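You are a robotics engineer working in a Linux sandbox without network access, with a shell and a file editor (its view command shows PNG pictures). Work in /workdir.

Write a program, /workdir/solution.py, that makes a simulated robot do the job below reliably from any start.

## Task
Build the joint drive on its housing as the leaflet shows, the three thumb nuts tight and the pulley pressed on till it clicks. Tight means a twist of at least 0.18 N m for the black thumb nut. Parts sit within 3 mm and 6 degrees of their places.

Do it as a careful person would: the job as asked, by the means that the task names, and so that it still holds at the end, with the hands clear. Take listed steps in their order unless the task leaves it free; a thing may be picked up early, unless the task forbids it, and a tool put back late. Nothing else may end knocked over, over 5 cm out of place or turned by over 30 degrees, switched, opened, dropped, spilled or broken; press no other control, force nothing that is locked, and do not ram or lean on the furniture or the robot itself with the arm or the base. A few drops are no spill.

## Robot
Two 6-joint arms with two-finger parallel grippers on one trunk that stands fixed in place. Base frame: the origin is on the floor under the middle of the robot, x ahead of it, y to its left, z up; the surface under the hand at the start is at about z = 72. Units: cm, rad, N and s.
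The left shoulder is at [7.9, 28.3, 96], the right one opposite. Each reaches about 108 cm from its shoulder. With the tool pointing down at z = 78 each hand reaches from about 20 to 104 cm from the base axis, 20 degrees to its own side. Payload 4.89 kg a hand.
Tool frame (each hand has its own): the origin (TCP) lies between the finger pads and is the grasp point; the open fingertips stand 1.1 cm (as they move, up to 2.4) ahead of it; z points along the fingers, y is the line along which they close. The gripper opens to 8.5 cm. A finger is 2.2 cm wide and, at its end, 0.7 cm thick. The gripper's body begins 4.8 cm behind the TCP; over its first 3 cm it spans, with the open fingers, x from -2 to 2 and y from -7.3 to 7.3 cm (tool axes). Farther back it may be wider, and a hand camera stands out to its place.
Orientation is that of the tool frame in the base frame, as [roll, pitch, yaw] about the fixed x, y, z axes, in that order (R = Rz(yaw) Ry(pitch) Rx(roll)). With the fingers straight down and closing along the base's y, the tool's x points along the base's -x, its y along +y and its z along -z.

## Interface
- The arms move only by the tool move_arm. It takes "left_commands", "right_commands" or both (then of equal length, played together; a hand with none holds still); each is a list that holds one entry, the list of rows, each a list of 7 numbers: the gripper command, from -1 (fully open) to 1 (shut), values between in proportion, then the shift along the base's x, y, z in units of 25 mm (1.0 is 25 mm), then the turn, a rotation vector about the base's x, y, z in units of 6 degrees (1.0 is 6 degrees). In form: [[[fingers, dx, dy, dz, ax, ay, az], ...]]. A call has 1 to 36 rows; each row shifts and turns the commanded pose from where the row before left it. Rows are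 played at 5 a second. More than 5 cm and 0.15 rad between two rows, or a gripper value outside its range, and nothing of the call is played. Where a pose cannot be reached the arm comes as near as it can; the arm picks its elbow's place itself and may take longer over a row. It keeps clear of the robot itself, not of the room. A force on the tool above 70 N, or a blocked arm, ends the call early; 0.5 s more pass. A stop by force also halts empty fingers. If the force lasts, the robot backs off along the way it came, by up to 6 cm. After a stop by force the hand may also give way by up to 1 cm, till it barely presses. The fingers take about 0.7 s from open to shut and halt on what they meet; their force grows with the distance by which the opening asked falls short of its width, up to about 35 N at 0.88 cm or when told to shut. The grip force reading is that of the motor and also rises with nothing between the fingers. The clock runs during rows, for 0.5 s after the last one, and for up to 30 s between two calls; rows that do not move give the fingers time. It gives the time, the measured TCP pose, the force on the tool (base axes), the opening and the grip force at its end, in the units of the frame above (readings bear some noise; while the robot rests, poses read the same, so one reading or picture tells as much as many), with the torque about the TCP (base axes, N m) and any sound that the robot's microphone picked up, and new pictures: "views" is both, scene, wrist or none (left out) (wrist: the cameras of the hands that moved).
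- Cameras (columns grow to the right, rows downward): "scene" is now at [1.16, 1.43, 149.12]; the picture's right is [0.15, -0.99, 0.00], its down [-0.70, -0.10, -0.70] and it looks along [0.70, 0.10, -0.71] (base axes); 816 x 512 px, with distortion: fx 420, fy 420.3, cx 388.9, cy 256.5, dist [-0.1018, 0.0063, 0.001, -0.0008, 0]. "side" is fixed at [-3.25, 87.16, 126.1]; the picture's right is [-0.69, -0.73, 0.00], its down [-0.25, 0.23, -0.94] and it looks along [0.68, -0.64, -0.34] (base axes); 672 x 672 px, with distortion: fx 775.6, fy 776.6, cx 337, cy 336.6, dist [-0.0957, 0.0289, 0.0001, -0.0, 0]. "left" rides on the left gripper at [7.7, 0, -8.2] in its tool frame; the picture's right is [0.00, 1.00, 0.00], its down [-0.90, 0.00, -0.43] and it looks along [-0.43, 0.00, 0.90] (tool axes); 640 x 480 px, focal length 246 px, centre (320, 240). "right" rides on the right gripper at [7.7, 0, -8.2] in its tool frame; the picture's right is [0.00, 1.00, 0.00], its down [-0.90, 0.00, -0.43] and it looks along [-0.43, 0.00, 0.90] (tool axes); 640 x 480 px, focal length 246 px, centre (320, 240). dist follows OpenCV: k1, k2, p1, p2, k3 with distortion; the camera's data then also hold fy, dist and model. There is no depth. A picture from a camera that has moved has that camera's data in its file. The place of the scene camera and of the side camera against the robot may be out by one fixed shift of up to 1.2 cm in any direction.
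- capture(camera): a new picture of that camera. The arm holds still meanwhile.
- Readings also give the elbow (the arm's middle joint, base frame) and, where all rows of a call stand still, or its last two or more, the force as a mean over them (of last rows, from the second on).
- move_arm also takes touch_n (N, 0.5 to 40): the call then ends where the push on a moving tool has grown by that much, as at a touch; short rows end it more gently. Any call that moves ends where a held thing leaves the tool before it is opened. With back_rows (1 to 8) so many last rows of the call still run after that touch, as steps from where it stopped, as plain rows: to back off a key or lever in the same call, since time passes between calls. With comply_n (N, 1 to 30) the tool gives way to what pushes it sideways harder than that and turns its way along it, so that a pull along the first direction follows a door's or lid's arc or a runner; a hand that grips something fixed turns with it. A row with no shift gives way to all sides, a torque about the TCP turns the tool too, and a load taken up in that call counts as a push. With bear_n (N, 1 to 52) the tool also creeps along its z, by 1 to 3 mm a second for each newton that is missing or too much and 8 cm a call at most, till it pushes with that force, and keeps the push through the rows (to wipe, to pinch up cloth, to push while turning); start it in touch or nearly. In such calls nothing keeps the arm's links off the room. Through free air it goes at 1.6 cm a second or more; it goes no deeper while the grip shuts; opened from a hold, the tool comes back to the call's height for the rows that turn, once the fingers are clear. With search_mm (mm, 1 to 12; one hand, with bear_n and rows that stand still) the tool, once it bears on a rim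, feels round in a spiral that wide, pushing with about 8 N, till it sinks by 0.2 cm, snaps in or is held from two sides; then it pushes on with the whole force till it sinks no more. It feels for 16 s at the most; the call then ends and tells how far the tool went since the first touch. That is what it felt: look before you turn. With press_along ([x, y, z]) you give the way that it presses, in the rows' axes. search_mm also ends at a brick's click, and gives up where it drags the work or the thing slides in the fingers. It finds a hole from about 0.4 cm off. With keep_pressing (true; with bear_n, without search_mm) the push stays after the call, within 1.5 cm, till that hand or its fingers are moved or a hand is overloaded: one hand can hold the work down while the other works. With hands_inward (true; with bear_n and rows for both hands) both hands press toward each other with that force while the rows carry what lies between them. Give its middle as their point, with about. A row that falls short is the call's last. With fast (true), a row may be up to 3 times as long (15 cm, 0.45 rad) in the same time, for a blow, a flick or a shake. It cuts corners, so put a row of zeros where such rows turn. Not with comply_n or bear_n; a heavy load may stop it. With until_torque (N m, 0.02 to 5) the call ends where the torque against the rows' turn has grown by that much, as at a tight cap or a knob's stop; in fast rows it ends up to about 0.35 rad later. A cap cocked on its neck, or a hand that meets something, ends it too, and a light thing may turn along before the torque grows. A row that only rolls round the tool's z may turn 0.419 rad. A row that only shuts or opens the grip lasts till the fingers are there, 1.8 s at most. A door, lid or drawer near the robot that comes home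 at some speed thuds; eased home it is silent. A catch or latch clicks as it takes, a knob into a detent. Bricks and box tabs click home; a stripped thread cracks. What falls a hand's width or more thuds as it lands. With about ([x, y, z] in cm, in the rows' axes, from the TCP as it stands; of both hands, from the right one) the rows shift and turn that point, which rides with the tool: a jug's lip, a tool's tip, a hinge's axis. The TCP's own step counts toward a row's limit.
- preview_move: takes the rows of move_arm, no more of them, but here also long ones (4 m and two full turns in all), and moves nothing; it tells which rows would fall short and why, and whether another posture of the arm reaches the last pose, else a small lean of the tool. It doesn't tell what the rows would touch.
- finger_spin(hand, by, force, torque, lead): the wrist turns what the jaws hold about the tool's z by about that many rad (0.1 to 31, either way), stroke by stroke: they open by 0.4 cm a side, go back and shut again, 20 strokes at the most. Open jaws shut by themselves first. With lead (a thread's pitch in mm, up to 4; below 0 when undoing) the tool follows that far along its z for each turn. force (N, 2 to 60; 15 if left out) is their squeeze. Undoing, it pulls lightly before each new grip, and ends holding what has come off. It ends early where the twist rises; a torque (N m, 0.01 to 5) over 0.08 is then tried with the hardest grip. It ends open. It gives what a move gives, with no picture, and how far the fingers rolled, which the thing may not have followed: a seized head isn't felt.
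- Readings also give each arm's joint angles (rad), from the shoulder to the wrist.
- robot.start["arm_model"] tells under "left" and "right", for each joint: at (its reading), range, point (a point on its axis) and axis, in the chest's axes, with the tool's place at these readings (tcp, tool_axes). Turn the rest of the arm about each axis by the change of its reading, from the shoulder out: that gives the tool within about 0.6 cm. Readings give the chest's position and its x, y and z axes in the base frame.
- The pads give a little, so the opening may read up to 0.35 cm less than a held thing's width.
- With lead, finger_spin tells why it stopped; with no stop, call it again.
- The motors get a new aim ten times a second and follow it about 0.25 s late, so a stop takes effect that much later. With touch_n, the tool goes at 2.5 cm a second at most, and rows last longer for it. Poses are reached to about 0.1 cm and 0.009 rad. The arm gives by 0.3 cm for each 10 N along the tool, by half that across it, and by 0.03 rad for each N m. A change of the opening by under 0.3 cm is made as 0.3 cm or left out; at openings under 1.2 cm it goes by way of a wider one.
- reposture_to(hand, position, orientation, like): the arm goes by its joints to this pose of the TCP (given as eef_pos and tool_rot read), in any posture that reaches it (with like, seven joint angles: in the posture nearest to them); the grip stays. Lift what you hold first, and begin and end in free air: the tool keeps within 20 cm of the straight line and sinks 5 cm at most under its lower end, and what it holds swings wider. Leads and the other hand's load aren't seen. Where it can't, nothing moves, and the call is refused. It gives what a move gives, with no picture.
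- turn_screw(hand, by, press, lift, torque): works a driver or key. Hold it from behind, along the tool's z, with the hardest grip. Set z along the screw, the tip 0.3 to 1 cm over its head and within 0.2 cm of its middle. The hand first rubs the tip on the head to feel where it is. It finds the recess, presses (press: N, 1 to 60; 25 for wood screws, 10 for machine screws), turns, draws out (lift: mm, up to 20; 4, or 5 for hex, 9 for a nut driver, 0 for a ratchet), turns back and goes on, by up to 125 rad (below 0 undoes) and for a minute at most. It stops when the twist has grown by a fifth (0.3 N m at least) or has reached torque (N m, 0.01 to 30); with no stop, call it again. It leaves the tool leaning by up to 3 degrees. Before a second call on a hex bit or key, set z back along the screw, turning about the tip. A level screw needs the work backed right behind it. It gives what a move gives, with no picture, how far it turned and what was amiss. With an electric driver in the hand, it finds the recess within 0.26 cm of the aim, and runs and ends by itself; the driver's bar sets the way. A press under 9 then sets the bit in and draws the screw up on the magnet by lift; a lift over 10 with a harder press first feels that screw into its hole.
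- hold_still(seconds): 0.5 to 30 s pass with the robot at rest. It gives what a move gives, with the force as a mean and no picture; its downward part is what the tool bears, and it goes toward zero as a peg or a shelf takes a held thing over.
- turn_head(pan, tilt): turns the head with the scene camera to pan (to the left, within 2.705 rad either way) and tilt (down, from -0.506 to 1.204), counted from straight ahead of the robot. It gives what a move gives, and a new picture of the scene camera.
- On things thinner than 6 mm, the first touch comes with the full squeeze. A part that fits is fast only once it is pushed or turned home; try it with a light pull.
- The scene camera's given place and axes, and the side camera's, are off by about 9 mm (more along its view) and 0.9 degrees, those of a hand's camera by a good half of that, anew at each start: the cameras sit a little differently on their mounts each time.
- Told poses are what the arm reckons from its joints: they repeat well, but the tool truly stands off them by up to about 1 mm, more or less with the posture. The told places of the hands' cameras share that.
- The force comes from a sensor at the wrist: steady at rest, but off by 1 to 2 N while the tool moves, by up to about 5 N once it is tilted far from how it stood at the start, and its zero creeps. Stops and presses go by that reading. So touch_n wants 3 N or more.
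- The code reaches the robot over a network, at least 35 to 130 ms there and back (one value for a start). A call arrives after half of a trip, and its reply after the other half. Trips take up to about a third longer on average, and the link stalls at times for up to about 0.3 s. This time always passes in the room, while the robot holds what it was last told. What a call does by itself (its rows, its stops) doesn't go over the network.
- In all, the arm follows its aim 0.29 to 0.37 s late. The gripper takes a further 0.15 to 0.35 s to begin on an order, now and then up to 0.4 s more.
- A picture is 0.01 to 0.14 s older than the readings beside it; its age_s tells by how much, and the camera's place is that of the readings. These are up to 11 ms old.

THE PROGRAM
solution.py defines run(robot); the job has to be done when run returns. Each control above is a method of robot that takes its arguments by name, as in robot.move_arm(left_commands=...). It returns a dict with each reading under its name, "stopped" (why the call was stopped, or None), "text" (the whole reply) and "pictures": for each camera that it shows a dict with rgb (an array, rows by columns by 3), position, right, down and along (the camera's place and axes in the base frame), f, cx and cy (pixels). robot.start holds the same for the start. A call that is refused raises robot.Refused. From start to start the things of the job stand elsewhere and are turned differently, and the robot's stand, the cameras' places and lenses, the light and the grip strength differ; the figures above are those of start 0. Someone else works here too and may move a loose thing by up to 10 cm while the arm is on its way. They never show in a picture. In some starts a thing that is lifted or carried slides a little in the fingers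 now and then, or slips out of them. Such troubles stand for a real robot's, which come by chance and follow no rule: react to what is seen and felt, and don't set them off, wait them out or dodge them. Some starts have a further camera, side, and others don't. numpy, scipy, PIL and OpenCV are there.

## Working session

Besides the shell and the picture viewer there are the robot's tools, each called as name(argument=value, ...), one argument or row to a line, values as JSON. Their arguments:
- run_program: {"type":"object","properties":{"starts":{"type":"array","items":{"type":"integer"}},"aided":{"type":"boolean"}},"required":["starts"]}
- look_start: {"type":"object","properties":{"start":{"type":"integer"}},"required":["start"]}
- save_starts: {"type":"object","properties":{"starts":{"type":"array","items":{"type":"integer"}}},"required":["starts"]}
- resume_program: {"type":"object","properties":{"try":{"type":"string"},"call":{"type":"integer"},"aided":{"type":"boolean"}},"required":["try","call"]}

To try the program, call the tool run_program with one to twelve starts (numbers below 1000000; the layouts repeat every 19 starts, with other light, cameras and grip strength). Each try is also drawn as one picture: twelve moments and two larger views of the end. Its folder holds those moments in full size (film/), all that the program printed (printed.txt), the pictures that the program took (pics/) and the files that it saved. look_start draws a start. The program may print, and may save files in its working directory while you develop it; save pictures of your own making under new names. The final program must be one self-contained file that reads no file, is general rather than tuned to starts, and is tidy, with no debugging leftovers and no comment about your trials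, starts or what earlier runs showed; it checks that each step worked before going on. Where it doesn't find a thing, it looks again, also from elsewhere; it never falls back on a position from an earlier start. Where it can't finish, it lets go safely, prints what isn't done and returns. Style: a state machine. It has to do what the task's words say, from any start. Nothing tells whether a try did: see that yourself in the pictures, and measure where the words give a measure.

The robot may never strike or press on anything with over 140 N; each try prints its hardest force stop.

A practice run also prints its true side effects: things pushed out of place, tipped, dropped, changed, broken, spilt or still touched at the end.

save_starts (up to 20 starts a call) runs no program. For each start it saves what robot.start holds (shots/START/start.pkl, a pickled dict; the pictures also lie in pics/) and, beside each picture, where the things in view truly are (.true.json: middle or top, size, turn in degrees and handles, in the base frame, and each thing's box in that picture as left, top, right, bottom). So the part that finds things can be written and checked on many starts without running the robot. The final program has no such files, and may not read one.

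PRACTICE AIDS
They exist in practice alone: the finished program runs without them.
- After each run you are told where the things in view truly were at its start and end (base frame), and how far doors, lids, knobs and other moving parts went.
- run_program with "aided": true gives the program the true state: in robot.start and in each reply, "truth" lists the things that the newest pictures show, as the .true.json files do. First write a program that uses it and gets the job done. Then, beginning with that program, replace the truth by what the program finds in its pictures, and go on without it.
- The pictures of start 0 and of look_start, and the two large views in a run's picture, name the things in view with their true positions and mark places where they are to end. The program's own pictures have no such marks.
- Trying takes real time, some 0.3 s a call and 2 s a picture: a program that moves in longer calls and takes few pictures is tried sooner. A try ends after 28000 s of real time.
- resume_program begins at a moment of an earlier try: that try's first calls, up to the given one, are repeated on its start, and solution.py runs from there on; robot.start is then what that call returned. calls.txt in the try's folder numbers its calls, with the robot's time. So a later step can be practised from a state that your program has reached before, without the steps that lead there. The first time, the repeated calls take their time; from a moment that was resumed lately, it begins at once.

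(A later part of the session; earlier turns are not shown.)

```bash
cd /workdir; cat src/00_head.py src/40_arm.py devrun.py
```

```text
"""Builds the joint drive."""
import itertools
import math
from collections import namedtuple

import cv2
import numpy as np
from numpy.linalg import inv
from scipy import ndimage
from scipy.optimize import least_squares
from scipy.spatial import ConvexHull
from scipy.spatial.transform import Rotation
from scipy.stats import theilslopes

TAU = 2 * math.pi
TABLE_GUESS = 72.0


# ---------------------------------------------------------------- the arms

WIDE_OPEN = 8.5
WRIST_RANGE = 2.9
ROW_SHIFT, ROW_TURN = 2.5, math.radians(6)


class Arm:
    """One arm with its gripper and camera. It keeps track of the commanded pose, since rows are relative."""

    def __init__(self, robot, name):
        self.robot, self.name, self.reading = robot, name, robot.start
        model = robot.start["arm_model"][name]
        joints, tcp = np.array(model["point"]), np.array(model["tcp"])
        self.base = joints[0] + robot.start["chest position"]
        self.side_step = (tcp - joints[0]) @ model["axis"][1]
        self.span = sum(np.linalg.norm(np.cross(joints[b] - joints[a], model["axis"][1])) for a, b in ((1, 3), (3, 4)))
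        self.wrist_link = abs((tcp - joints[5]) @ model["axis"][5])
        self.tool_length = abs((tcp - joints[5]) @ model["axis"][6])
        self.aim = self.pose
        self.asked_opening = WIDE_OPEN
        self.correction = np.eye(4)
        self.side = math.copysign(1, self.base[1])
        self.parking = np.array([52, 45 * self.side, 100, 0, 0])

    def read(self, key):
        return np.array(self.reading[f"{self.name}_{key}"], float)

    @property
    def pose(self):
        return frame(self.read("eef_pos"), Rotation.from_euler("xyz", self.read("tool_rot")).as_rotvec())

    @property
    def stance(self):
        return stance_of(self.aim)

    @property
    def opening(self):
        return float(self.read("opening"))

    def posture(self, stance):
        """The arm's heading, the reach it has to spare and the wrist's roll at a stance."""
        tool = tool_frame(stance)
        wrist = tool[:3, 3] - self.tool_length * tool[:3, 2] - self.base
        out = max(math.hypot(wrist[0], wrist[1]), abs(self.side_step))
        heading = math.atan2(wrist[1], wrist[0]) - math.asin(self.side_step / out)
        link = unit(np.cross(tool[:3, 2], [-math.sin(heading), math.cos(heading), 0]))
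        elbow_span = math.sqrt(max(0.0, ((wrist - self.wrist_link * link) ** 2).sum() - self.side_step ** 2))
        return heading, self.span - elbow_span, math.atan2(link @ tool[:3, 1], -link @ tool[:3, 0])

    def reaches(self, stance, spare=0.7):
        """Whether the arm can take a stance, well clear of the other hand at its parking place."""
        heading, left_over, roll = self.posture(stance)
        return (spare < left_over < 52 and max(abs(roll), abs(wrap(stance[3] - heading))) < WRIST_RANGE
                and np.linalg.norm(stance[:2] - self.parking[:2] * [1, -1]) > 27)

    def unwound(self, stance):
        """The stance with its yaw counted the way round that the wrist can turn."""
        heading = self.posture(stance)[0]
        return np.array([*stance[:3], heading + wrap(stance[3] - heading), stance[4]])

    def call(self, control, **arguments):
        self.reading = getattr(self.robot, control)(**arguments)
        return self.reading

    def move(self, *stances, opening=None, step=4.5, rest=0, **options):
        """Goes through stances in rows of at most step cm, then rests for some rows. Tells why it stopped, if so."""
        if opening is not None:
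            self.asked_opening = min(opening, WIDE_OPEN)
        path, here = [], self.unwound(self.stance)
        for there in map(self.unwound, stances):
            leg = there - here
            count = max(1, math.ceil(max(np.linalg.norm(leg[:3]) / step, np.linalg.norm(leg[3:]) / 0.14)))
            path += [tool_frame(here + leg * k / count) for k in range(1, count + 1)]
            here = there
        path += [path[-1] if path else self.aim] * rest
        for first in range(0, len(path), 36):
            stopped = self.play(path[first:first + 36], options)
            if stopped:
                return stopped
        return None

    def play(self, poses, options):
        poses = [self.aim] + poses
        fingers = 1 - 2 * self.asked_opening / WIDE_OPEN
        rows = [[fingers, *(b[:3, 3] - a[:3, 3]) / ROW_SHIFT,
                 *Rotation.from_matrix(b[:3, :3] @ a[:3, :3].T).as_rotvec() / ROW_TURN] for a, b in zip(poses, poses[1:])]
        reply = self.call("move_arm", **{f"{self.name}_commands": [np.array(rows).tolist()]}, **options)
        stopped = reply["stopped"] or ("out of reach" if "out of reach" in reply["text"] else None)
        self.aim = poses[-1]
        if stopped and "as far along as the tool got" in stopped:
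            self.aim = self.nearest_on(poses)
        elif stopped or "bear_n" in options:
            self.aim = self.pose
        elif np.linalg.norm(self.read("contact_force")) < 2.5:
            gap = self.pose[:3, 3] - self.aim[:3, 3]
            twist = Rotation.from_matrix(self.pose[:3, :3] @ self.aim[:3, :3].T).as_rotvec()
            share = 1.0 if np.linalg.norm(gap) > 0.25 else 0.2
            position = self.aim[:3, 3] + share * gap
            self.aim = frame(turn=share * twist) @ self.aim
            self.aim[:3, 3] = position
        return stopped

    def nearest_on(self, poses):
        """The pose on a played path where the tool has come to rest."""
        here, best = self.pose, None
        for a, b in zip(poses, poses[1:]):
            shift, twist = b[:3, 3] - a[:3, 3], Rotation.from_matrix(b[:3, :3] @ a[:3, :3].T).as_rotvec()
            gap = np.r_[here[:3, 3] - a[:3, 3], Rotation.from_matrix(here[:3, :3] @ a[:3, :3].T).as_rotvec()]
            leg = np.r_[shift, twist]
            share = np.clip(gap @ leg / max(leg @ leg, 1e-9), 0, 1)
            miss = np.linalg.norm(gap - share * leg)
            if best is None or miss < best[0]:
                pose = frame(turn=share * twist) @ a
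                pose[:3, 3] = a[:3, 3] + share * shift
                best = miss, pose
        return best[1]

    def shifted(self, dx=0.0, dy=0.0, dz=0.0):
        return self.stance + [dx, dy, dz, 0, 0]

    def set_fingers(self, opening):
        """Opens or shuts the fingers and waits till they are there."""
        return self.move(opening=opening, rest=1)

    def look(self):
        picture = self.robot.capture(camera=self.name)["pictures"][self.name]
        return View(picture, self.opening, self.correction)


"""Development harness: logs every call, keeps the views and the states."""
import pickle, time, sys, math, traceback, numpy as np, cv2
import drive
from drive import *
np.set_printoptions(precision=2,suppress=True,linewidth=220)
LOG=None
def log(*a): print(*a,file=LOG,flush=True)
def desc(P): return '%.2f %.2f %.2f y%.1f'%(*P[:3,3],math.degrees(yaw_of(P)))
class Logged:
    def __init__(s,robot):
        s.r=robot; s.start=robot.start; s.Refused=robot.Refused; s.n=0; s.truth=robot.start.get('truth'); s.last=robot.start; s.pic=None
    def __getattr__(s,name):
        def f(**k):
            o=getattr(s.r,name)(**k); s.n+=1
            if o.get('truth'): s.truth=o['truth']
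            if name=='capture': s.pic=o['pictures'][k['camera']]
            elif 't' in o:
                s.last=o
                h=k.get('hand') or ('left' if 'left_commands' in k else 'right')
                extra=[l for l in o['text'].split('\n') if not l.startswith(('left_','right_','chest','head','t:','left joints','right joints'))]
                opts={a:b for a,b in k.items() if not a.endswith('_commands') and a!='hand'}
                rows=k.get(h+'_commands')
                log(f"  #{s.n} t{o['t']} {h[0]} n{len(rows[0]) if rows else ''} {opts or ''}",o[h+'_eef_pos'],'yaw %.1f'%((np.degrees(o[h+'_tool_rot'][2])+360)%360-180),'F',o[h+'_contact_force'],'T',o[h+'_ft_torque'][2],'w',o[h+'_opening'],' | '.join(e.replace("the force on the tool changed by as much as was asked; the commanded pose now lies on the row's line, as far along as the tool got",'TOUCH') for e in extra))
            return o
        return f
class Debug(list):
    def append(s,e): log('    >',e[0],np.asarray(e[1]),desc(e[2]),'%.2f'%e[3])
def start(robot,resume=None,state=None):
    global LOG
    LOG=open('log.txt','w'); R=Logged(robot); drive.DEBUG=Debug(); job=Job(R); cur=['start']
    look=Arm.look
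    def mylook(arm):
        v=look(arm); ok,png=cv2.imencode('.jpg' if False else '.png',R.pic['rgb'].astype(np.uint8)); name=job.thing.shape.name.replace(' ','') if job.thing else 'none'
        f=f'{R.n:04d}_{cur[0]}_{name}.vw'
        pickle.dump(dict(png=png,told=v.told,f=v.focal,c=v.centre,opening=v.opening,correction=arm.correction,arm=arm.name,pose=arm.pose,aim=arm.aim,truth=R.truth,in_hand=job.in_hand,H=job.bench.housing,level=job.bench.level,built=[(a.name,b) for a,b in job.bench.built],loose=[(a.name,b) for a,b in job.bench.loose]),open(f,'wb'))
        log('   ',f,'tool-eef',(inv(arm.pose)@v.tool)[:3,3],'aim-eef',(arm.aim-arm.pose)[:3,3]); return v
    Arm.look=mylook
    def myprint(*a): log('PRINT',*a); 
    drive.print=myprint
    def wrapstate(name):
        fn=getattr(Job,name)
        def g(self):
            cur[0]=name; log(f'== {name} (after call {R.n})',job.thing.shape.name if job.thing else '')
            if name in('choose','survey','tighten','carry','set_down'):
                d={k:v for k,v in job.__dict__.items() if k not in('robot','views','planner','arms','arm','plan')}
                d['_arms']=[(a.correction,a.aim,a.asked_opening) for a in job.arms]; d['_arm']=job.arm and job.arms.index(job.arm); d['_n']=R.n
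                pickle.dump(d,open(f'state_{R.n:04d}_{name}.pkl','wb'))
            return fn(self)
        setattr(Job,name,g)
    for name in STATES:
        if hasattr(Job,name): wrapstate(name)
    if resume:
        d=pickle.load(open(resume,'rb'))
        for a,x in zip(job.arms,d.pop('_arms')): a.correction,a.aim,a.asked_opening=x
        k=d.pop('_arm'); job.arm=None if k is None else job.arms[k]; R.n=d.pop('_n'); job.__dict__.update(d); job.planner.bench=job.bench
        first=getattr(job,state or resume.rsplit('_',1)[1][:-4]); sv=job.survey; 
        def once():
            del job.survey; return first
        job.survey=once
    t0=time.time()
    try: job.run()
    except Exception: log(traceback.format_exc()); print(traceback.format_exc()[-900:])
    L=open('log.txt').read().split('\n'); P=[l[6:] for l in L if l.startswith('PRINT')]
    print('t',R.last['t'],'real %.0f'%(time.time()-t0),'calls',R.n,'|',' | '.join(p for p in P if 'mounted' not in p)[-700:])
STATES='survey calibrate recognise choose look pick set_down carry align insert spin press release tighten recover finish give_up inspect'.split()
```

```bash
cd /workdir; cat src/50_plan.py src/10_geometry.py
```

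```text
# ---------------------------------------------------------------- planning

# How a shape is held: across which width, with the fingertips how far above its foot, at which yaws against its own,
# and how far ahead of its middle the fingers may close.
Grip = namedtuple("Grip", "width height yaws offsets")
GRIPS = {
    "housing": Grip(0.8, 5.7, turns(4), (0,)),
    "cam": Grip(1.92, 0.2, turns(24), (0,)),
    "bearing": Grip(3.2, 0.2, turns(24), (0,)),
    "pin": Grip(1.0, 1.4, turns(24), (0, 0.3, -0.3, 0.45, -0.45)),
    "lying pin": Grip(1.0, 0.15, turns(2), (0.7, -0.7)),
    "disc": Grip(5.4, 1.6, turns(6), (0,)),
    "flange": Grip(2.4, 1.5, turns(24), (0,)),
    "cover": Grip(3.8, 0.75, turns(24), (0,)),
    "nut": Grip(2.4, 0.9, turns(8) + TAU / 16, (0,)),
    "pulley": Grip(3.6, 0.2, turns(24), (0,)),
}
RELEASE = 0.8
HOLDER_TIP = (0.98, 0, 2.26)

Grasp = namedtuple("Grasp", "merit stance opening in_hand")
Placing = namedtuple("Placing", "merit stance target")
Transfer = namedtuple("Transfer", "merit arm grasp direct")
Bracing = namedtuple("Bracing", "merit worker least_yaw most_yaw holder stance")


def best_of(options):
    return max(options, key=lambda option: option.merit, default=None)


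def gripper_balls(opening):
    """Balls (x, y, z, r) that fill the gripper, in the tool frame."""
    half, tip = opening / 2, tip_reach(opening)
    side = [(x, half + 0.33, tip - back, 0.33) for back in (0.33, 1.2, 2.4) for x in np.linspace(-0.75, 0.75, 5)]
    side += [(x, half + 0.75, tip - back, 0.5) for back in (1.2, 2.3, 3.4) for x in (-0.5, 0, 0.5)]
    side += [(0, half + 1.5, tip - 5.7, 1.8), (0, 2.5, -6.8, 2.0), (0, 3.8 + 0.35 * half, -6.8, 2.0)]
    middle = [(0, 0, -6.8, 2.0), (0, 0, -12, 3.8), (0, 0, -18, 4.5), (0, 0, -25, 5.5),
              (-3.3, 0, -10.2, 2.1), (5.0, 0, -11, 2.3), (8.1, 0, -10, 2.3)]
    return np.r_[side, np.array(side) * [1, -1, 1, 1], middle]


def load_balls(shape, in_hand):
    """Balls that stand for a held thing, in the tool frame."""
    x, y, radius, low, _ = shape.columns.T
    return np.c_[apply(in_hand, np.c_[x, y, low + radius]), radius]


def placed(balls, stance):
    return np.c_[apply(tool_frame(stance), balls[:, :3]), balls[:, 3]]


def gaps(balls, columns):
    """The sideways and the upward gap between each ball and each column that is near."""
    columns = columns[np.linalg.norm(columns[:, :2] - balls[0, :2], axis=1) < 32]
    sideways = np.linalg.norm(balls[:, None, :2] - columns[:, :2], axis=-1) - balls[:, 3:] - columns[:, 2]
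    return sideways, (balls[:, 2] - balls[:, 3])[:, None] - columns[:, 4]


def stance_for(target, in_hand):
    """The stance that brings a held thing to a pose."""
    stance = stance_of(target @ inv(in_hand))
    stance[:3] += target[:3, 3] - apply(tool_frame(stance), in_hand[:3, 3])
    return stance


def grasp_stance(thing, yaw, lean=0.0, offset=0.0):
    """The stance in which the fingers close on a thing; when they lean, their lower corners do."""
    grip = GRIPS[thing.shape.name]
    corner = 0.45 * np.clip(lean / 0.35, -1, 1)
    height = grip.height + 0.4 + (0.7 - abs(corner)) * abs(math.sin(lean))
    stance = np.array([0, 0, 0, yaw, lean])
    stance[:3] = (thing.pose[:3, 3] + np.r_[polar(offset, yaw), height]
                  - apply(tool_frame(stance), (corner, 0, tip_reach(grip.width) - 0.4)))
    return stance


def raised(stance, height):
    return stance + [0, 0, height, 0, 0]


class Planner:
    """Chooses arms, stances and routes that keep clear of what stands on the bench."""

    def __init__(self, bench, arms):
        self.bench, self.arms = bench, arms

    def clearance(self, stance, openings, columns):
        """The gripper's least sideways gap at a stance; below zero if it would meet something or the bench."""
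        balls = placed(np.concatenate([gripper_balls(opening) for opening in openings]), stance)
        if (balls[:, 2] - 1.2 * balls[:, 3]).min() < self.bench.level:
            return -1.0
        sideways, upward = gaps(balls, columns)
        return sideways[upward < 0.3 * balls[:, 3:]].min(initial=9.0)

    def safe_height(self, stance, balls, columns, floor):
        """The least height of the TCP at which all balls stay above a floor and above what is near them."""
        balls = placed(balls, stance)
        sideways, upward = gaps(balls, columns)
        over_floor = (balls[:, 2] - balls[:, 3]).min() - self.bench.level - floor
        return stance[2] - min(over_floor, upward[sideways < 1.5].min(initial=99) - 0.9)

    def route(self, arm, goal, balls, columns, floor):
        """Stances that lead up, over whatever is in the way, and down to a goal."""
        start, goal = arm.unwound(arm.stance), arm.unwound(goal)
        leg = goal - start
        count = math.ceil(max(np.linalg.norm(leg[:2]) / 3.5, np.linalg.norm(leg[3:]) / 0.135, 0.1))
        path = np.linspace(start, goal, count + 1)
        needed = np.array([self.safe_height(stance, balls, columns, floor) for stance in path])
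        needed[[0, -1]] = np.maximum(needed[[0, -1]], (start[2], goal[2]))
        apart = np.abs(np.arange(count + 1)[:, None] - np.arange(count + 1))
        path[:, 2] = (needed - 2.8 * np.maximum(apart - 1, 0)).max(1)
        return [*path, goal]

    def viewpoint(self, arm, thing):
        """A stance from which the camera sees a thing from near and from straight above, as far as possible."""
        shape, spot = thing.shape, thing.pose[:3, 3]
        columns, hiding = columns_of(self.bench.things()), columns_of(self.bench.things(thing))
        points, balls = apply(thing.pose, shape.rims[:, 12::3].reshape(-1, 3)), gripper_balls(WIDE_OPEN)
        heading = arm.posture(np.r_[spot, 0, 0])[0]
        options = []
        for turn, ahead, lean in itertools.product(np.linspace(-1.5, 1.5, 7), (7.7, 4, 0, -4, -8, -12), (0, 0.3)):
            stance = np.r_[spot[:2] + polar(ahead, heading + turn), spot[2], heading + turn, lean]
            stance[2] = self.safe_height(stance, balls, columns, spot[2] - self.bench.level + 5.5 + 0.4 * shape.radius)
            if arm.reaches(stance):
                tool = tool_frame(stance)
                eye = apply(tool, CAMERA_MOUNT[:3, 3])
                seen = unhidden(tool, WIDE_OPEN, eye, points, hiding).mean()
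                cost = np.linalg.norm(eye - spot) + np.linalg.norm(eye[:2] - spot[:2]) + 2 * abs(turn)
                options.append(Placing(40 * seen - cost, stance, None))
        return best_of(options)

    def grasps(self, thing, leans):
        """The ways to close the fingers on a thing without meeting anything else."""
        shape, grip = thing.shape, GRIPS[thing.shape.name]
        columns = columns_of(self.bench.things(thing))
        for turn, lean, offset in itertools.product(grip.yaws, leans, grip.offsets):
            stance = grasp_stance(thing, yaw_of(thing.pose) + turn, lean, offset)
            if not any(arm.reaches(stance) for arm in self.arms):
                continue
            pose = thing.pose if shape.symmetry else turned_by(thing.pose, turn)
            for play in (1.8, 1.0):
                clear = self.clearance(stance, (grip.width, grip.width + play), columns)
                if clear > 0.2:
                    merit = min(clear, 1.2) + 0.5 * play - 0.6 * abs(offset) - 2 * abs(lean)
                    for stand in shape.stands:
                        yield Grasp(merit, stance, grip.width + play, inv(tool_frame(stance)) @ pose @ stand)

    def seatings(self, thing, in_hand):
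        """The ways to bring a held part to a free seat on the housing without meeting anything else."""
        kind, width = thing.shape.kind, GRIPS[thing.shape.name].width
        columns = columns_of(self.bench.things(thing))
        keyed = thing.shape.symmetry and kind != "nut"
        yaws = turns(round(TAU / thing.shape.symmetry) if keyed else 28)
        options = []
        for place, yaw in itertools.product(self.bench.open_places(kind), yaws):
            stance = stance_for(self.bench.housing @ upright(*place, yaw), in_hand)
            clear = self.clearance(stance, (width, width + RELEASE), columns)
            if clear > 0:
                options.append(Placing(4 * min(clear, 0.6), stance, upright(*place, yaw)))
        return options

    def for_arm(self, arm, options, from_yaw=None):
        """The options that an arm can reach, marked down for how far its wrist has to turn."""
        for option in options:
            if arm.reaches(option.stance) and arm.reaches(raised(option.stance, 7)):
                heading, spare, _ = arm.posture(option.stance)
                yaw = arm.unwound(option.stance)[3]
                turning = 0.15 * abs(yaw - heading) + (0 if from_yaw is None else 0.08 * abs(yaw - from_yaw))
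                yield option._replace(merit=option.merit - turning + 0.15 * min(spare, 3))

    def transfer(self, thing, preferred=None):
        """How to take a thing: straight to its seat if one arm can, else so that it can be set down within reach."""
        options, seatings = [], {}
        if thing.shape.name in PLACES:
            grasps = list(self.grasps(thing, (0,)))
            for arm in self.arms:
                for grasp in self.for_arm(arm, grasps):
                    key = tuple(grasp.in_hand.round(2).ravel())
                    if key not in seatings:
                        seatings[key] = self.seatings(thing, grasp.in_hand)
                    if (arm, key) not in seatings:
                        seatings[arm, key] = best_of(self.for_arm(arm, seatings[key]))
                    if seatings[arm, key]:
                        merit = grasp.merit + seatings[arm, key].merit + 0.6 * (arm is preferred)
                        options.append(Transfer(merit, arm, grasp, True))
        if not options:
            lying = thing.shape.name != thing.shape.kind
            grasps = list(self.grasps(thing, (-0.96, -0.79, 0.61) if lying else np.arange(0, 0.8, 0.125)))
            grasps = [grasp for grasp in grasps if -1 < stance_for(np.eye(4), grasp.in_hand)[4] < 0.8]
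            for arm in self.arms:
                for grasp in sorted(self.for_arm(arm, grasps), key=lambda grasp: -grasp.merit)[:6]:
                    if self.staging(arm, thing, grasp.in_hand):
                        options.append(Transfer(grasp.merit + 0.6 * (arm is preferred), arm, grasp, False))
                        break
        return best_of(options)

    def workable(self, spots, limit=91.3):
        """Whether a housing at these spots has its middle in reach of both arms and each stud in reach of one."""
        bases = np.array([arm.base[:2] for arm in self.arms])
        middles = np.linalg.norm(spots[..., None, :] - bases, axis=-1)
        studs = np.linalg.norm((spots[..., None, :] + polar(POST_RING, turns(12)))[..., None, :] - bases, axis=-1)
        return (middles.max(-1) < limit + 0.5) & (studs.min(-1).max(-1) < limit) & (middles.min(-1) > 58)

    def staging(self, arm, thing, in_hand):
        """Where to stand a held thing on the bench so that both arms can get at it."""
        shape, bench = SHAPES[thing.shape.kind], self.bench
        spots = np.mgrid[50:88:1.5, -30:30.1:1.5].reshape(2, -1).T
        spots = spots[self.workable(spots, 88) & (bench.inset(spots) > shape.radius + 5)]
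        room = bench.room(spots, thing) - shape.radius
        merits = np.minimum(room, 4.5) - 0.06 * np.linalg.norm(spots - thing.pose[:2, 3], axis=1)
        if shape.kind != "housing":
            merits -= 0.4 * np.maximum(14 + shape.radius - np.linalg.norm(spots - bench.housing[:2, 3], axis=1), 0)
        columns, width = columns_of(bench.things(thing)), GRIPS[thing.shape.name].width
        for k in [k for k in np.argsort(-merits) if room[k] > 0.8][:12]:
            options = []
            for yaw in turns(16):
                target = upright(*spots[k], bench.level, yaw)
                stance = stance_for(target, in_hand)
                clear = self.clearance(stance, (width, width + RELEASE), columns)
                if clear > 0.4:
                    options.append(Placing(min(clear, 1.5), stance, target))
            choice = best_of(self.for_arm(arm, options))
            if choice:
                return choice
        return None

    def bracing(self, nut):
        """How one hand holds the drive down by another nut, and through which yaws the other can turn this one."""
        others = [thing for thing in self.bench.mounted() if thing.shape.kind == "nut"
                  and np.linalg.norm(thing.pose[:2, 3] - nut.pose[:2, 3]) > 1]
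        columns, options = columns_of(self.bench.things()), []
        for (worker, holder), other, swing in itertools.product(
                (self.arms, self.arms[::-1]), others, np.radians(np.arange(30, 121, 15))):
            stance = np.array([0, 0, 0, -holder.side * swing, TAU / 8])
            stance[:3] = apply(other.pose, (0, 0, other.shape.height)) - apply(tool_frame(stance), HOLDER_TIP)
            if not holder.reaches(stance) or not holder.reaches(raised(stance, 4)):
                continue
            if self.clearance(raised(stance, 0.5), (0,), columns) < 0.3:
                continue
            holding = placed(gripper_balls(0), stance)
            heading = worker.posture(grasp_stance(nut, 0.0))[0]
            yaws, spaces = heading + np.linspace(-2.7, 2.7, 28), []
            for yaw in yaws:
                turning = placed(gripper_balls(3.5), grasp_stance(nut, yaw))
                apart = np.linalg.norm(turning[:, None, :3] - holding[:, :3], axis=-1) - turning[:, 3:] - holding[:, 3]
                spaces.append(apart.min() if worker.reaches(grasp_stance(nut, yaw), 0.4) else -1)
            for first in range(len(yaws) - 16):
                space = min(spaces[first:first + 17])
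                if space > 1.5:
                    merit = min(space, 5) - 1.5 * abs(swing - 1.3) - 0.2 * abs(yaws[first + 8] - heading)
                    options.append(Bracing(merit, worker, yaws[first], yaws[first + 16], holder, stance))
        return best_of(options)
# ---------------------------------------------------------------- geometry

DOWN = np.diag([-1.0, 1.0, -1.0])


def frame(position=(0, 0, 0), turn=(0, 0, 0)):
    """A 4 x 4 pose from a position and a rotation vector."""
    pose = np.eye(4)
    pose[:3, :3] = Rotation.from_rotvec(turn).as_matrix()
    pose[:3, 3] = position
    return pose


def upright(x, y, z, yaw=0.0):
    return frame((x, y, z), (0, 0, yaw))


def turned_by(pose, yaw):
    """A pose turned about the vertical through its origin."""
    return upright(*pose[:3, 3], yaw) @ frame(-pose[:3, 3]) @ pose


def apply(pose, points):
    return np.asarray(points, float) @ pose[:3, :3].T + pose[:3, 3]


def yaw_of(pose):
    return math.atan2(pose[1, 0], pose[0, 0])


def tilt_of(pose):
    return math.acos(min(1.0, pose[2, 2]))


def wrap(angle, period=TAU):
    return (angle + period / 2) % period - period / 2


def turns(count):
    return np.arange(count) * TAU / count


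def polar(radius, angle):
    return np.stack([radius * np.cos(angle), radius * np.sin(angle)], -1)


def unit(vectors):
    return vectors / np.maximum(np.linalg.norm(vectors, axis=-1, keepdims=True), 1e-9)


def tool_frame(stance):
    """The tool's pose for a stance (x, y, z, yaw, lean); a lean points the fingers away from the camera."""
    x, y, z, yaw, lean = stance
    pose = upright(x, y, z, yaw) @ frame(turn=(0, -lean, 0))
    pose[:3, :3] = pose[:3, :3] @ DOWN
    return pose


def stance_of(pose):
    yaw = math.atan2(-pose[0, 1], pose[1, 1])
    lean = math.atan2(pose[:2, 2] @ polar(1, yaw), -pose[2, 2])
    return np.array([*pose[:3, 3], yaw, lean])


def tip_reach(opening):
    """How far the fingertips stand ahead of the TCP at an opening."""
    return math.sqrt(5.75 ** 2 - (opening / 2 - 0.56) ** 2) - 3.35


def hits_columns(columns, eye, points, near, far, grow=0.0):
    """Whether the lines eye + t (point - eye), near < t < far, meet upright columns (x, y, r, low, high)."""
    if len(columns) == 0:
        return np.zeros(len(points), bool)
    way = (points - eye)[:, None, :]
    rise = np.where(np.abs(way[..., 2]) < 1e-6, 1e-6, way[..., 2])
    t_low, t_high = (columns[:, 3] - grow - eye[2]) / rise, (columns[:, 4] + grow - eye[2]) / rise
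    first, last = np.maximum(np.minimum(t_low, t_high), near), np.minimum(np.maximum(t_low, t_high), far)
    offset = columns[:, :2] - eye[:2]
    nearest = (offset * way[..., :2]).sum(-1) / np.maximum((way[..., :2] ** 2).sum(-1), 1e-9)
    miss = np.clip(nearest, first, np.maximum(first, last))[..., None] * way[..., :2] - offset
    return ((first < last) & ((miss ** 2).sum(-1) < (columns[:, 2] + grow) ** 2)).any(1)


def hits_boxes(boxes, eye, points):
    """Whether the lines from the eye to the points pass through boxes (least corner, greatest corner)."""
    way = (points - eye)[:, None, :]
    way = np.where(np.abs(way) < 1e-6, 1e-6, way)
    one, other = (boxes[:, 0] - eye) / way, (boxes[:, 1] - eye) / way
    first, last = np.minimum(one, other).max(-1), np.maximum(one, other).min(-1)
    return (np.maximum(first, 0) < np.minimum(last, 1)).any(1)


def finger_boxes(opening):
    """Boxes round the two fingers and the gripper's body, in the tool frame."""
    half, tip = opening / 2, tip_reach(opening)
    side = [((-1.15, half, tip - 3.9), (1.15, half + 0.8, tip + 0.05)),
            ((-1.0, half + 0.5, tip - 3.9), (1.0, half + 1.5, tip - 1.6)),
            ((-2.0, half - 0.3, tip - 6.0), (2.0, half + 3.2, tip - 3.7)),
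            ((-2.0, 0.0, -8.0), (2.0, 5.9 + 0.35 * half, -3.6))]
    mirrored = [((a[0], -b[1], a[2]), (b[0], -a[1], b[2])) for a, b in side]
    return np.array(side + mirrored)
```

```bash
cd /workdir; cat src/35_bench.py src/30_vision.py
```

```text
# ---------------------------------------------------------------- finding things on the bench

# Which pixels have a hue, by their lightness, redness and blueness against the wood.
HUES = {
    "wood": lambda light, red, blue: (abs(red) < 0.09) & (blue > -0.25) & (blue < 0.14) & (light > 0.4),
    "dark": lambda light, red, blue: (light < 0.62) & (blue > 0.06) & (blue < 0.6) & (abs(red) < 0.25),
    "white": lambda light, red, blue: (light > 0.72) & (blue > 0.2) & (blue < 0.7) & (abs(red) < 0.25),
    "teal": lambda light, red, blue: (red < -0.45) & (blue < 1.0),
    "blue": lambda light, red, blue: blue > 0.9,
    "orange": lambda light, red, blue: (red > 0.4) & (red < 0.95) & (blue < -0.55),
    "red": lambda light, red, blue: red > 0.95,
    "brass": lambda light, red, blue: (red < 0.35) & (blue < -0.36),
}

# For each shape: a patch (hue, height, radius) that marks it, the least share of that patch which must have the
# hue, and the least score of its outline.
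Looks = namedtuple("Looks", "hue height radius share score")
LOOKS = {
    "housing": Looks("dark", PLATE, 4.6, 0.55, 0.5),
    "cover": Looks("white", 0.8, 2.6, 0.3, 0.55),
    "disc": Looks("orange", 1.0, 3.3, 0.3, 0.45),
    "flange": Looks("blue", 0.7, 3.2, 0.3, 0.45),
    "pulley": Looks("red", 1.2, 1.7, 0.35, 0.3),
    "nut": Looks("dark", 1.6, 1.1, 0.4, 0.45),
    "cam": Looks("brass", 0.8, 0.9, 0.4, 0.3),
    "bearing": Looks("odd", 0.9, 1.5, 0.45, 0.25),
    "pin": Looks("odd", 2.3, 0.3, 0.4, 0.5),
    "lying pin": Looks("odd", 0.5, 0.5, 0.35, 0.45),
}
CELL = 0.2


def hue_map(view, hue, level):
    """How much each pixel has a hue, from 0 to 1; odd pixels are those that the wood's grain doesn't explain."""
    if hue != "odd":
        light, red, blue = cv2.split(view.colours)
        return HUES[hue](light, red / (light + 0.15), blue / (light + 0.15)).astype(np.float32)
    scale = view.focal / (view.eye[2] - level)
    wood, logs = hue_map(view, "wood", level), np.log(view.balanced + 0.1)
    around = cv2.GaussianBlur(np.dstack([logs * wood[..., None], wood]), (0, 0), 1.2 * scale)
    rest = cv2.GaussianBlur(logs, (0, 0), 0.15 * scale) - around[..., :3] / (around[..., 3:] + 1e-3)
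    grain = rest[cv2.erode(wood, np.ones((9, 9))) > 0][::7]
    if len(grain) < 100:
        return np.ones_like(wood)
    for _ in range(3):
        whiten = inv(np.linalg.cholesky(np.cov(grain.T) + 1e-6 * np.eye(3))).T
        grain = grain[np.linalg.norm(grain @ whiten, axis=1) < 3.5]
    return np.clip((np.linalg.norm(rest @ whiten, axis=2) - 4) / 5, 0, 1).astype(np.float32)


class Chart:
    """Views of a stretch of the bench, laid over each other on a grid. What is known gets masked out of them."""

    def __init__(self, views, level, low, high):
        self.views, self.level, self.hue_maps = views, level, {}
        self.cells = np.stack(np.meshgrid(*(np.arange(a, b, CELL) for a, b in zip(low, high)), indexing="ij"), -1)
        self.masks = [np.ones(view.colours.shape[:2], np.float32) for view in views]
        for view, mask in zip(views, self.masks):
            for box in finger_boxes(view.opening) + [[-0.1], [0.1]]:
                self.blot(mask, view.project(apply(view.tool, list(itertools.product(*box.T)))))

    @staticmethod
    def blot(mask, pixels):
        cv2.fillConvexPoly(mask, cv2.convexHull(np.clip(pixels, -9000, 9000).round().astype(np.int32)), 0)

    def hide(self, thing, margin=0.35):
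        rims = thing.shape.rims
        middles = rims.mean(1, keepdims=True)
        rims = apply(thing.pose, rims + margin * unit((rims - middles) * [1, 1, 0]))
        for view, mask in zip(self.views, self.masks):
            for pixels in view.project(rims):
                self.blot(mask, pixels)

    def layers(self, hue, height):
        """For each view, the hue at a height over each cell, and how much the view counts there."""
        if hue not in self.hue_maps:
            self.hue_maps[hue] = [hue_map(view, hue, self.level) for view in self.views]
        points = np.dstack([self.cells, np.full(self.cells.shape[:2], self.level + height)])
        values, weights = [], []
        for view, mask, image in zip(self.views, self.masks, self.hue_maps[hue]):
            pixels = view.project(points)
            values.append(pick_out(image, pixels))
            weights.append(pick_out(mask, pixels) * (1e3 / ((points - view.eye) ** 2).sum(-1)))
        return np.array(values), np.array(weights)

    def mean(self, hue, height, doubt=1e-6):
        """The hue over all views; doubt lowers it where few views count."""
        values, weights = self.layers(hue, height)
        return (values * weights).sum(0) / (weights.sum(0) + doubt)

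    def spots(self, looks, allowed):
        """The places where a patch has a kind's hue, the likeliest first. An odd patch must also stand alone."""
        hue = self.mean(looks.hue, looks.height, 0.3)
        patch = round_patch(looks.radius)
        shares = cv2.filter2D(hue, -1, patch / patch.sum())
        if looks.hue == "odd":
            ring = round_patch(looks.radius + 1.4) - np.pad(round_patch(looks.radius + 0.8), 3)
            shares -= cv2.filter2D(hue, -1, ring / ring.sum())
        ranks = cv2.GaussianBlur(shares, (0, 0), 0.2 / CELL) * (shares > looks.share) * allowed
        while ranks.max() > 0:
            spot = self.cells[np.unravel_index(ranks.argmax(), ranks.shape)]
            ranks[np.linalg.norm(self.cells - spot, axis=-1) < 1.5 * looks.radius + 1] = 0
            yield spot

    def showing(self, point):
        """The views that show a point, the nearest first."""
        views = [view for view, mask in zip(self.views, self.masks)
                 if pick_out(mask, view.project(point)[None, None]) > 0.5]
        return sorted(views, key=lambda view: np.linalg.norm(view.eye - point))


def round_patch(radius):
    return cv2.getStructuringElement(cv2.MORPH_ELLIPSE, (2 * int(radius / CELL + 0.6) + 1,) * 2)


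def largest_region(mask, deep, wide):
    """The largest piece of a mask once its holes are filled and all that is smaller than a rectangle is gone."""
    rectangle = np.ones((round(deep / CELL) | 1, round(wide / CELL) | 1))
    labels, _ = ndimage.label(cv2.morphologyEx(ndimage.binary_fill_holes(mask).astype(np.uint8), cv2.MORPH_OPEN, rectangle))
    return labels == 1 + np.bincount(labels.ravel(), minlength=2)[1:].argmax()


def fixture(name, cells, radius, tops):
    """A thing that is no part of the drive, as columns on cells of the bench."""
    return Shape(name, [], np.column_stack(np.broadcast_arrays(*cells.T, radius, 0.0, tops)))


class Bench:
    """What stands on the bench, as far as pictures have shown it."""

    def __init__(self):
        self.level = TABLE_GUESS
        self.outline = None
        self.fixtures = []
        self.housing = None
        self.built = []
        self.loose = []

    def mounted(self):
        return [Thing(shape, self.housing @ seat) for shape, seat in self.built]

    def things(self, without=None):
        things = [Thing(shape, upright(0, 0, self.level)) for shape in self.fixtures] + self.loose + self.mounted()
        if self.housing is not None:
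            things.append(Thing(SHAPES["housing"], self.housing))
        return [thing for thing in things if without is None or thing.pose is not without.pose]

    def replace(self, old, new):
        """Notes that a thing now stands elsewhere, or, without a new one, that it's no longer loose."""
        if new is not None and new.shape.kind == "housing":
            self.housing = new.pose
        else:
            self.loose = [thing for thing in self.loose if thing is not old] + ([new] if new else [])

    def missing(self, kind):
        """How many things of a kind haven't been found."""
        return COUNTS.get(kind, 1) - sum(thing.shape.kind == kind for thing in self.things())

    def open_places(self, kind):
        """The places on the housing that still wait for a part of a kind."""
        taken = [seat[:2, 3] for shape, seat in self.built if shape.kind == kind]
        return [place for place in PLACES[kind] if all(np.linalg.norm(place[:2] - spot) > 1 for spot in taken)]

    def inset(self, points):
        """How far points lie inside the bench's outline."""
        return -(np.asarray(points) @ self.outline[:, :2].T + self.outline[:, 2]).max(-1)

    def room(self, points, without=None):
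        """How far points of the bench's top lie from the nearest thing."""
        columns = columns_of(self.things(without))
        return (np.linalg.norm(np.asarray(points)[..., None, :] - columns[:, :2], axis=-1) - columns[:, 2]).min(-1, initial=99)

    def map_fixtures(self, chart):
        """Finds the bench's outline, the leaflet, which leans back from its foot, and the flat pin rack."""
        wood = chart.mean("wood", 0)
        self.outline = ConvexHull(chart.cells[largest_region(wood - chart.mean("odd", 0) > 0.6, 3, 3)]).equations
        on_bench = self.inset(chart.cells) > 0
        paper = largest_region((wood < 0.15) & (chart.layers("wood", 0)[1].sum(0) > 0) & on_bench, 3, 18)
        rack = largest_region((chart.mean("teal", 1.0) > 0.5) & on_bench & ~paper, 3, 3)
        self.fixtures = []
        if paper.any():
            rows = np.flatnonzero(paper.any(0))
            x, y = chart.cells[paper.argmax(0)[rows], rows].T
            front = x < np.median(x) + 4
            slope, offset, *_ = theilslopes(x[front], y[front])
            back, across = (grid.ravel() for grid in np.meshgrid(
                np.arange(1.0, 13, 1.5), np.linspace(y[front].min(), y[front].max(), 30)))
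            self.fixtures.append(fixture("leaflet", np.c_[offset + slope * across + back, across], 1.2, 2.3 * back + 1))
        if rack.any():
            corners = cv2.boxPoints(cv2.minAreaRect(chart.cells[rack].astype(np.float32)))
            inner = corners + 0.7 * unit(corners.mean(0) - corners)
            cells = np.linspace(np.linspace(inner[0], inner[1], 9), np.linspace(inner[3], inner[2], 9), 9)
            self.fixtures.append(fixture("rack", cells.reshape(-1, 2), 0.7, 1.1))

    def chart(self, views):
        chart = Chart(views, self.level, (40, -64), (120, 64))
        self.map_fixtures(chart)
        return chart

    def spot_housing(self, views):
        """Finds the housing roughly, in views from cameras that aren't calibrated yet."""
        chart = self.chart(views)
        for spot in chart.spots(LOOKS["housing"], self.inset(chart.cells) > 4):
            for view in chart.showing(np.r_[spot, self.level + PLATE])[:2]:
                fit = fit_uncalibrated(view, upright(*spot, self.level), True)
                if fit.score > LOOKS["housing"].score:
                    return upright(*fit.pose[:2, 3], self.level, yaw_of(fit.pose))
        return None

    def follow_housing(self, views, extra=()):
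        """Fits the housing near its last known pose, and farther off if it isn't there. Tells whether it was found."""
        holes = [k for k, hole in enumerate(PLACES["pin"]) if any(hole is place for place in self.open_places("pin"))]
        shape = make_housing(holes)
        for reach in (0, 2, 12):
            pose = upright(*self.housing[:2, 3], self.level, yaw_of(self.housing))
            if reach:
                pose = sweep(views[0], shape, pose, reach, extra)
            for spans in ((5, 3), (2, 1.5)):
                others = [Thing(part, pose @ seat) for part, seat in self.built] + list(extra)
                pose, score = refine(views, shape, pose, (1, 1, 0.05, 0, 0, 0.2), others, spans)
            DEBUG.append(("housing", reach, pose, score))
            if score > 0.45:
                self.housing = pose
                return True
        return False

    def recognise(self, views):
        """Finds all that stands on the bench anew, from views that cover it."""
        chart = self.chart(views)
        self.loose = []
        if self.housing is not None and not self.follow_housing(chart.showing(self.housing[:3, 3] + [0, 0, PLATE])[:3]):
            self.housing = self.housing if self.built else None
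        for thing in self.things():
            chart.hide(thing)
        allowed = self.inset(chart.cells) > 1
        for name, looks in LOOKS.items():
            shape = SHAPES[name]
            for spot in chart.spots(looks, allowed) if self.missing(shape.kind) else ():
                views = chart.showing(np.r_[spot, self.level + looks.height])[:3]
                if len(views) < 2 or self.room(spot) < 0.8 * looks.radius + 0.5:
                    continue
                fit = self.locate(Thing(shape, upright(*spot, self.level)), views)
                DEBUG.append((name, spot, fit.pose, fit.score))
                if fit.score > looks.score:
                    self.replace(None, Thing(shape, fit.pose))
                    chart.hide(Thing(shape, fit.pose))
                if not self.missing(shape.kind):
                    break

    def locate(self, thing, views):
        """Fits a thing that stands on the bench near its supposed place, however it is turned."""
        shape, others = thing.shape, self.things(thing)
        pose = sweep(views[0], shape, thing.pose, 0.5 + 0.25 * shape.radius, others, shape.symmetry)
        return refine(views, shape, pose, (1, 1, 0, 0, 0, 0.3), others, spans=(3, 2, 1.5))

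    def still_there(self, view, thing):
        """Whether a view leaves no doubt that a thing stands where it did."""
        others = self.things(thing)
        if view.shows(apply(thing.pose, thing.shape.rims.reshape(-1, 3)), others).mean() < 0.9:
            return True
        fit = refine([view], thing.shape, thing.pose, (0.3, 0.3, 0, 0, 0, 0.1), others, spans=(4, 2, 1.5))
        DEBUG.append(("still " + thing.shape.name, thing.pose[:2, 3], fit.pose, fit.score))
        return fit.score > 0.2


DEBUG = []
# ---------------------------------------------------------------- fitting shapes to pictures

CAMERA_MOUNT = frame((7.68, 0, -8.22), (0, -0.4443, 0)) @ frame(turn=(0, 0, TAU / 4))
OPPONENT = np.array([[1 / 3, 1, -0.5], [1 / 3, -1, -0.5], [1 / 3, 0, 1]], np.float32)
ANY_SCALE = np.array([0.6, 2.0, 1.3], np.float32)

Thing = namedtuple("Thing", "shape pose")
Fit = namedtuple("Fit", "pose score")


def columns_of(things):
    """The columns of upright things, in the base frame."""
    return np.concatenate([np.zeros((0, 5))] + [
        np.c_[apply(pose, shape.columns[:, :3] * [1, 1, 0])[:, :2], shape.columns[:, 2:] + [0, pose[2, 3], pose[2, 3]]]
        for shape, pose in things])


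def unhidden(tool, opening, eye, points, columns):
    """Which points neither the fingers nor columns hide from a hand camera."""
    if len(points) == 0:
        return np.zeros(0, bool)
    corners = np.vstack([points, eye])[:, :2]
    reach = columns[:, 2:3] + 0.1
    near = ((columns[:, :2] + reach > corners.min(0)) & (columns[:, :2] - reach < corners.max(0))).all(1)
    to_tool = inv(tool)
    return ~(hits_boxes(finger_boxes(opening), apply(to_tool, eye), apply(to_tool, points))
             | hits_columns(columns[near], eye, points, 0, 0.985, 0.1))


def wood_colour(rgb):
    pixels = rgb[::4, ::4].reshape(-1, 3)
    warmth = (pixels[:, 0] - pixels[:, 2]) / (pixels.sum(1) + 1)
    wooden = pixels[(warmth > 0.09) & (warmth < 0.3) & (pixels.sum(1) > 250)]
    return np.median(wooden if len(wooden) else pixels + 1, 0)


def pick_out(image, pixels):
    """An image's values at pixels, which come as rows of (column, row) pairs."""
    return cv2.remap(image, pixels.astype(np.float32), None, cv2.INTER_LINEAR)


class View:
    """A hand camera's picture, balanced on the bench's wood, with the poses of the tool and of the camera."""

    def __init__(self, picture, opening, correction):
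        rgb = picture["rgb"].astype(np.float32)
        self.balanced = cv2.GaussianBlur(rgb, (0, 0), 0.6) / wood_colour(rgb)
        self.colours = self.balanced @ OPPONENT
        self.focal, self.centre = picture["f"], np.array([picture["cx"], picture["cy"]])
        self.told = np.eye(4)
        axes = np.c_[picture["right"], picture["down"], picture["along"]]
        self.told[:3, :3], self.told[:3, 3] = Rotation.from_matrix(axes).as_matrix(), picture["position"]
        self.tool = self.told @ inv(CAMERA_MOUNT)
        self.opening = opening
        self.correct(correction)

    def correct(self, correction):
        self.camera = self.told @ correction
        self.eye = self.camera[:3, 3]

    def project(self, points):
        local = (points - self.eye) @ self.camera[:3, :3]
        return self.centre + self.focal * local[..., :2] / np.maximum(local[..., 2:], 0.1)

    def shows(self, points, others=()):
        """Which points are in the picture and hidden neither by the fingers nor by other things."""
        pixels = self.project(points)
        inside = ((pixels > 4) & (pixels < np.array(self.colours.shape[1::-1]) - 5)).all(1)
        return inside & unhidden(self.tool, self.opening, self.eye, points, columns_of(others))

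    def edges(self, shape, pose, others=()):
        """A shape's visible edge samples: points in its own frame, their pixels, outward normals and tints."""
        points, along, outward, tints = shape.edges(apply(inv(pose), self.eye))
        seen = self.shows(apply(pose, points), others)
        points, along, outward, tints = points[seen], along[seen], outward[seen], tints[seen]
        pixels, ahead, out = (self.project(apply(pose, points + 0.02 * way)) for way in (0, along, outward))
        normals = unit(ahead - pixels)[:, ::-1] * [1, -1]
        return points, pixels, normals * np.sign((normals * (out - pixels)).sum(1))[:, None], tints

    def match(self, shape, pose, others, span):
        """Finds each edge sample in the picture within span pixels: points, found pixels, normals, weights."""
        points, pixels, normals, tints = self.edges(shape, pose, others)
        if len(points) == 0:
            return points, pixels, normals, np.zeros(0)
        steps = np.arange(-span - 1.5, span + 1.51, 0.25)
        profile = pick_out(self.colours, pixels[:, None] + steps[:, None] * normals[:, None])
        fall = contrast(-4 * ndimage.gaussian_filter1d(profile, 2.0, axis=1, order=1), tints)
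        best = 6 + (fall * np.exp(-0.5 * (steps / span) ** 2))[:, 6:-6].argmax(1)
        rows = np.arange(len(points))
        for _ in range(3):
            before, peak, after = (fall[rows, best + k] for k in (-1, 0, 1))
            best += np.sign(after - before).astype(int) * (np.maximum(after, before) > peak)
        before, peak, after = (fall[rows, best + k] for k in (-1, 0, 1))
        between = np.clip(0.5 * (before - after) / np.minimum(before - 2 * peak + after, -1e-9), -0.5, 0.5)
        found = pixels + (steps[best] + 0.25 * between)[:, None] * normals
        return points, found, normals, np.clip((peak / (profile[rows, best, 0] + 0.3) - 0.012) / 0.04, 0, 1)


def contrast(difference, tints):
    """How well colour differences (inside less outside; samples by places by 3) agree with the samples' tints."""
    tinted = (difference * tints[:, None]).sum(-1)
    return np.where(tints.any(1)[:, None], tinted, np.linalg.norm(difference * ANY_SCALE, axis=-1))


def refine(views, shape, pose, spread, others=(), spans=(5, 3, 2, 1.5)):
    """Fits a shape to the edges in views; spread is how far it may differ in shift and in turn (base axes)."""
    spread = np.array(spread, float) * [1, 1, 1, 1, 1, bool(shape.symmetry) or tilt_of(pose) > 1]
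    free = np.flatnonzero(spread)
    start, change = pose, np.zeros(6)

    def moved(by):
        result = frame(turn=by[3:]) @ start
        result[:3, 3] = start[:3, 3] + by[:3]
        return result

    def errors(by):
        placed = moved(by)
        return np.concatenate([((view.project(apply(placed, points)) - found) * normals).sum(1)
                               for view, (points, found, normals, _) in zip(views, matches)])

    for span in spans:
        matches = [view.match(shape, moved(change), others, span) for view in views]
        strength = np.concatenate([match[3] for match in matches])
        if len(strength) < 8:
            return Fit(start, 0.0)
        for _ in range(5):
            error = errors(change)
            slope = np.stack([(errors(change + 1e-4 * np.eye(6)[k]) - error) / 1e-4 for k in free], 1)
            weight = strength / (1 + (error / (0.3 * span)) ** 2)
            prior = 1 / spread[free] ** 2
            change[free] -= np.linalg.solve(slope.T @ (weight[:, None] * slope) + np.diag(prior),
                                            slope.T @ (weight * error) + prior * change[free])
    return Fit(moved(change), float(np.mean(strength * (np.abs(errors(change)) < 0.9))))


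def sweep(view, shape, pose, reach, others=(), period=0.0):
    """The pose within reach of a guess, turned by up to a period, where a shape's edges show the most contrast."""
    step = max(1.6 * np.linalg.norm(pose[:3, 3] - view.eye) / view.focal, reach / 30)
    count = int(np.clip(period * shape.radius / (3 * step), 4, 60)) if period else 1
    best, best_pose = -np.inf, pose
    grid = np.arange(-round(reach / step), round(reach / step) + 1) * step
    shifts = np.stack([*np.meshgrid(grid, grid), np.zeros((len(grid),) * 2)], -1).reshape(-1, 3)
    for yaw in np.arange(count) * period / count:
        turned = turned_by(pose, yaw)
        points, _, normals, tints = view.edges(shape, turned, others)
        if len(points) < 8:
            continue
        keep = np.linspace(0, len(points) - 1, min(len(points), 120)).astype(int)
        pixels = view.project(apply(turned, points[keep])[:, None] + shifts)
        inside, outside = (pick_out(view.colours, pixels + side * normals[keep, None]) for side in (-1.5, 1.5))
        agreement = np.tanh(contrast(inside - outside, tints[keep]) / (inside[..., 0] + 0.3) / 0.15).mean(0)
        if agreement.max() > best:
            best, best_pose = agreement.max(), frame(shifts[agreement.argmax()]) @ turned
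    return best_pose


def fit_uncalibrated(view, pose, any_yaw):
    """Fits the housing near a pose, allowing for a camera's unknown offset. Its posts and holes repeat in turns."""
    shape = SHAPES["housing"]
    spread = (2, 2, 1, 0.02, 0.02, 0.3)
    fit = refine([view], shape, sweep(view, shape, pose, 2.5, period=TAU * any_yaw), spread)
    if any_yaw:
        fit = max((refine([view], shape, turned_by(fit.pose, yaw), spread, spans=(3, 1.5)) for yaw in turns(21)),
                  key=lambda fit: fit.score)
    return fit


def calibrate(views, poses):
    """The camera's offset on its mount and the housing's pose, from views and the housing's fit in each."""
    housing = SHAPES["housing"]
    matches = [view.match(housing, pose, (), 1.5) for view, pose in zip(views, poses)]

    def errors(values):
        pose, correction = upright(*values[6:]), frame(values[:3], values[3:6])
        result = [values[:3] / 1.5, values[3:6] / 0.03]
        for view, (points, found, normals, strength) in zip(views, matches):
            view.correct(correction)
            result.append(((view.project(apply(pose, points)) - found) * normals).sum(1) * strength)
        return np.concatenate(result)

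    best = least_squares(errors, np.r_[np.zeros(6), poses[0][:3, 3], yaw_of(poses[0])], loss="soft_l1", f_scale=0.3).x
    return frame(best[:3], best[3:6]), upright(*best[6:]), float(np.median(np.abs(errors(best))))
```

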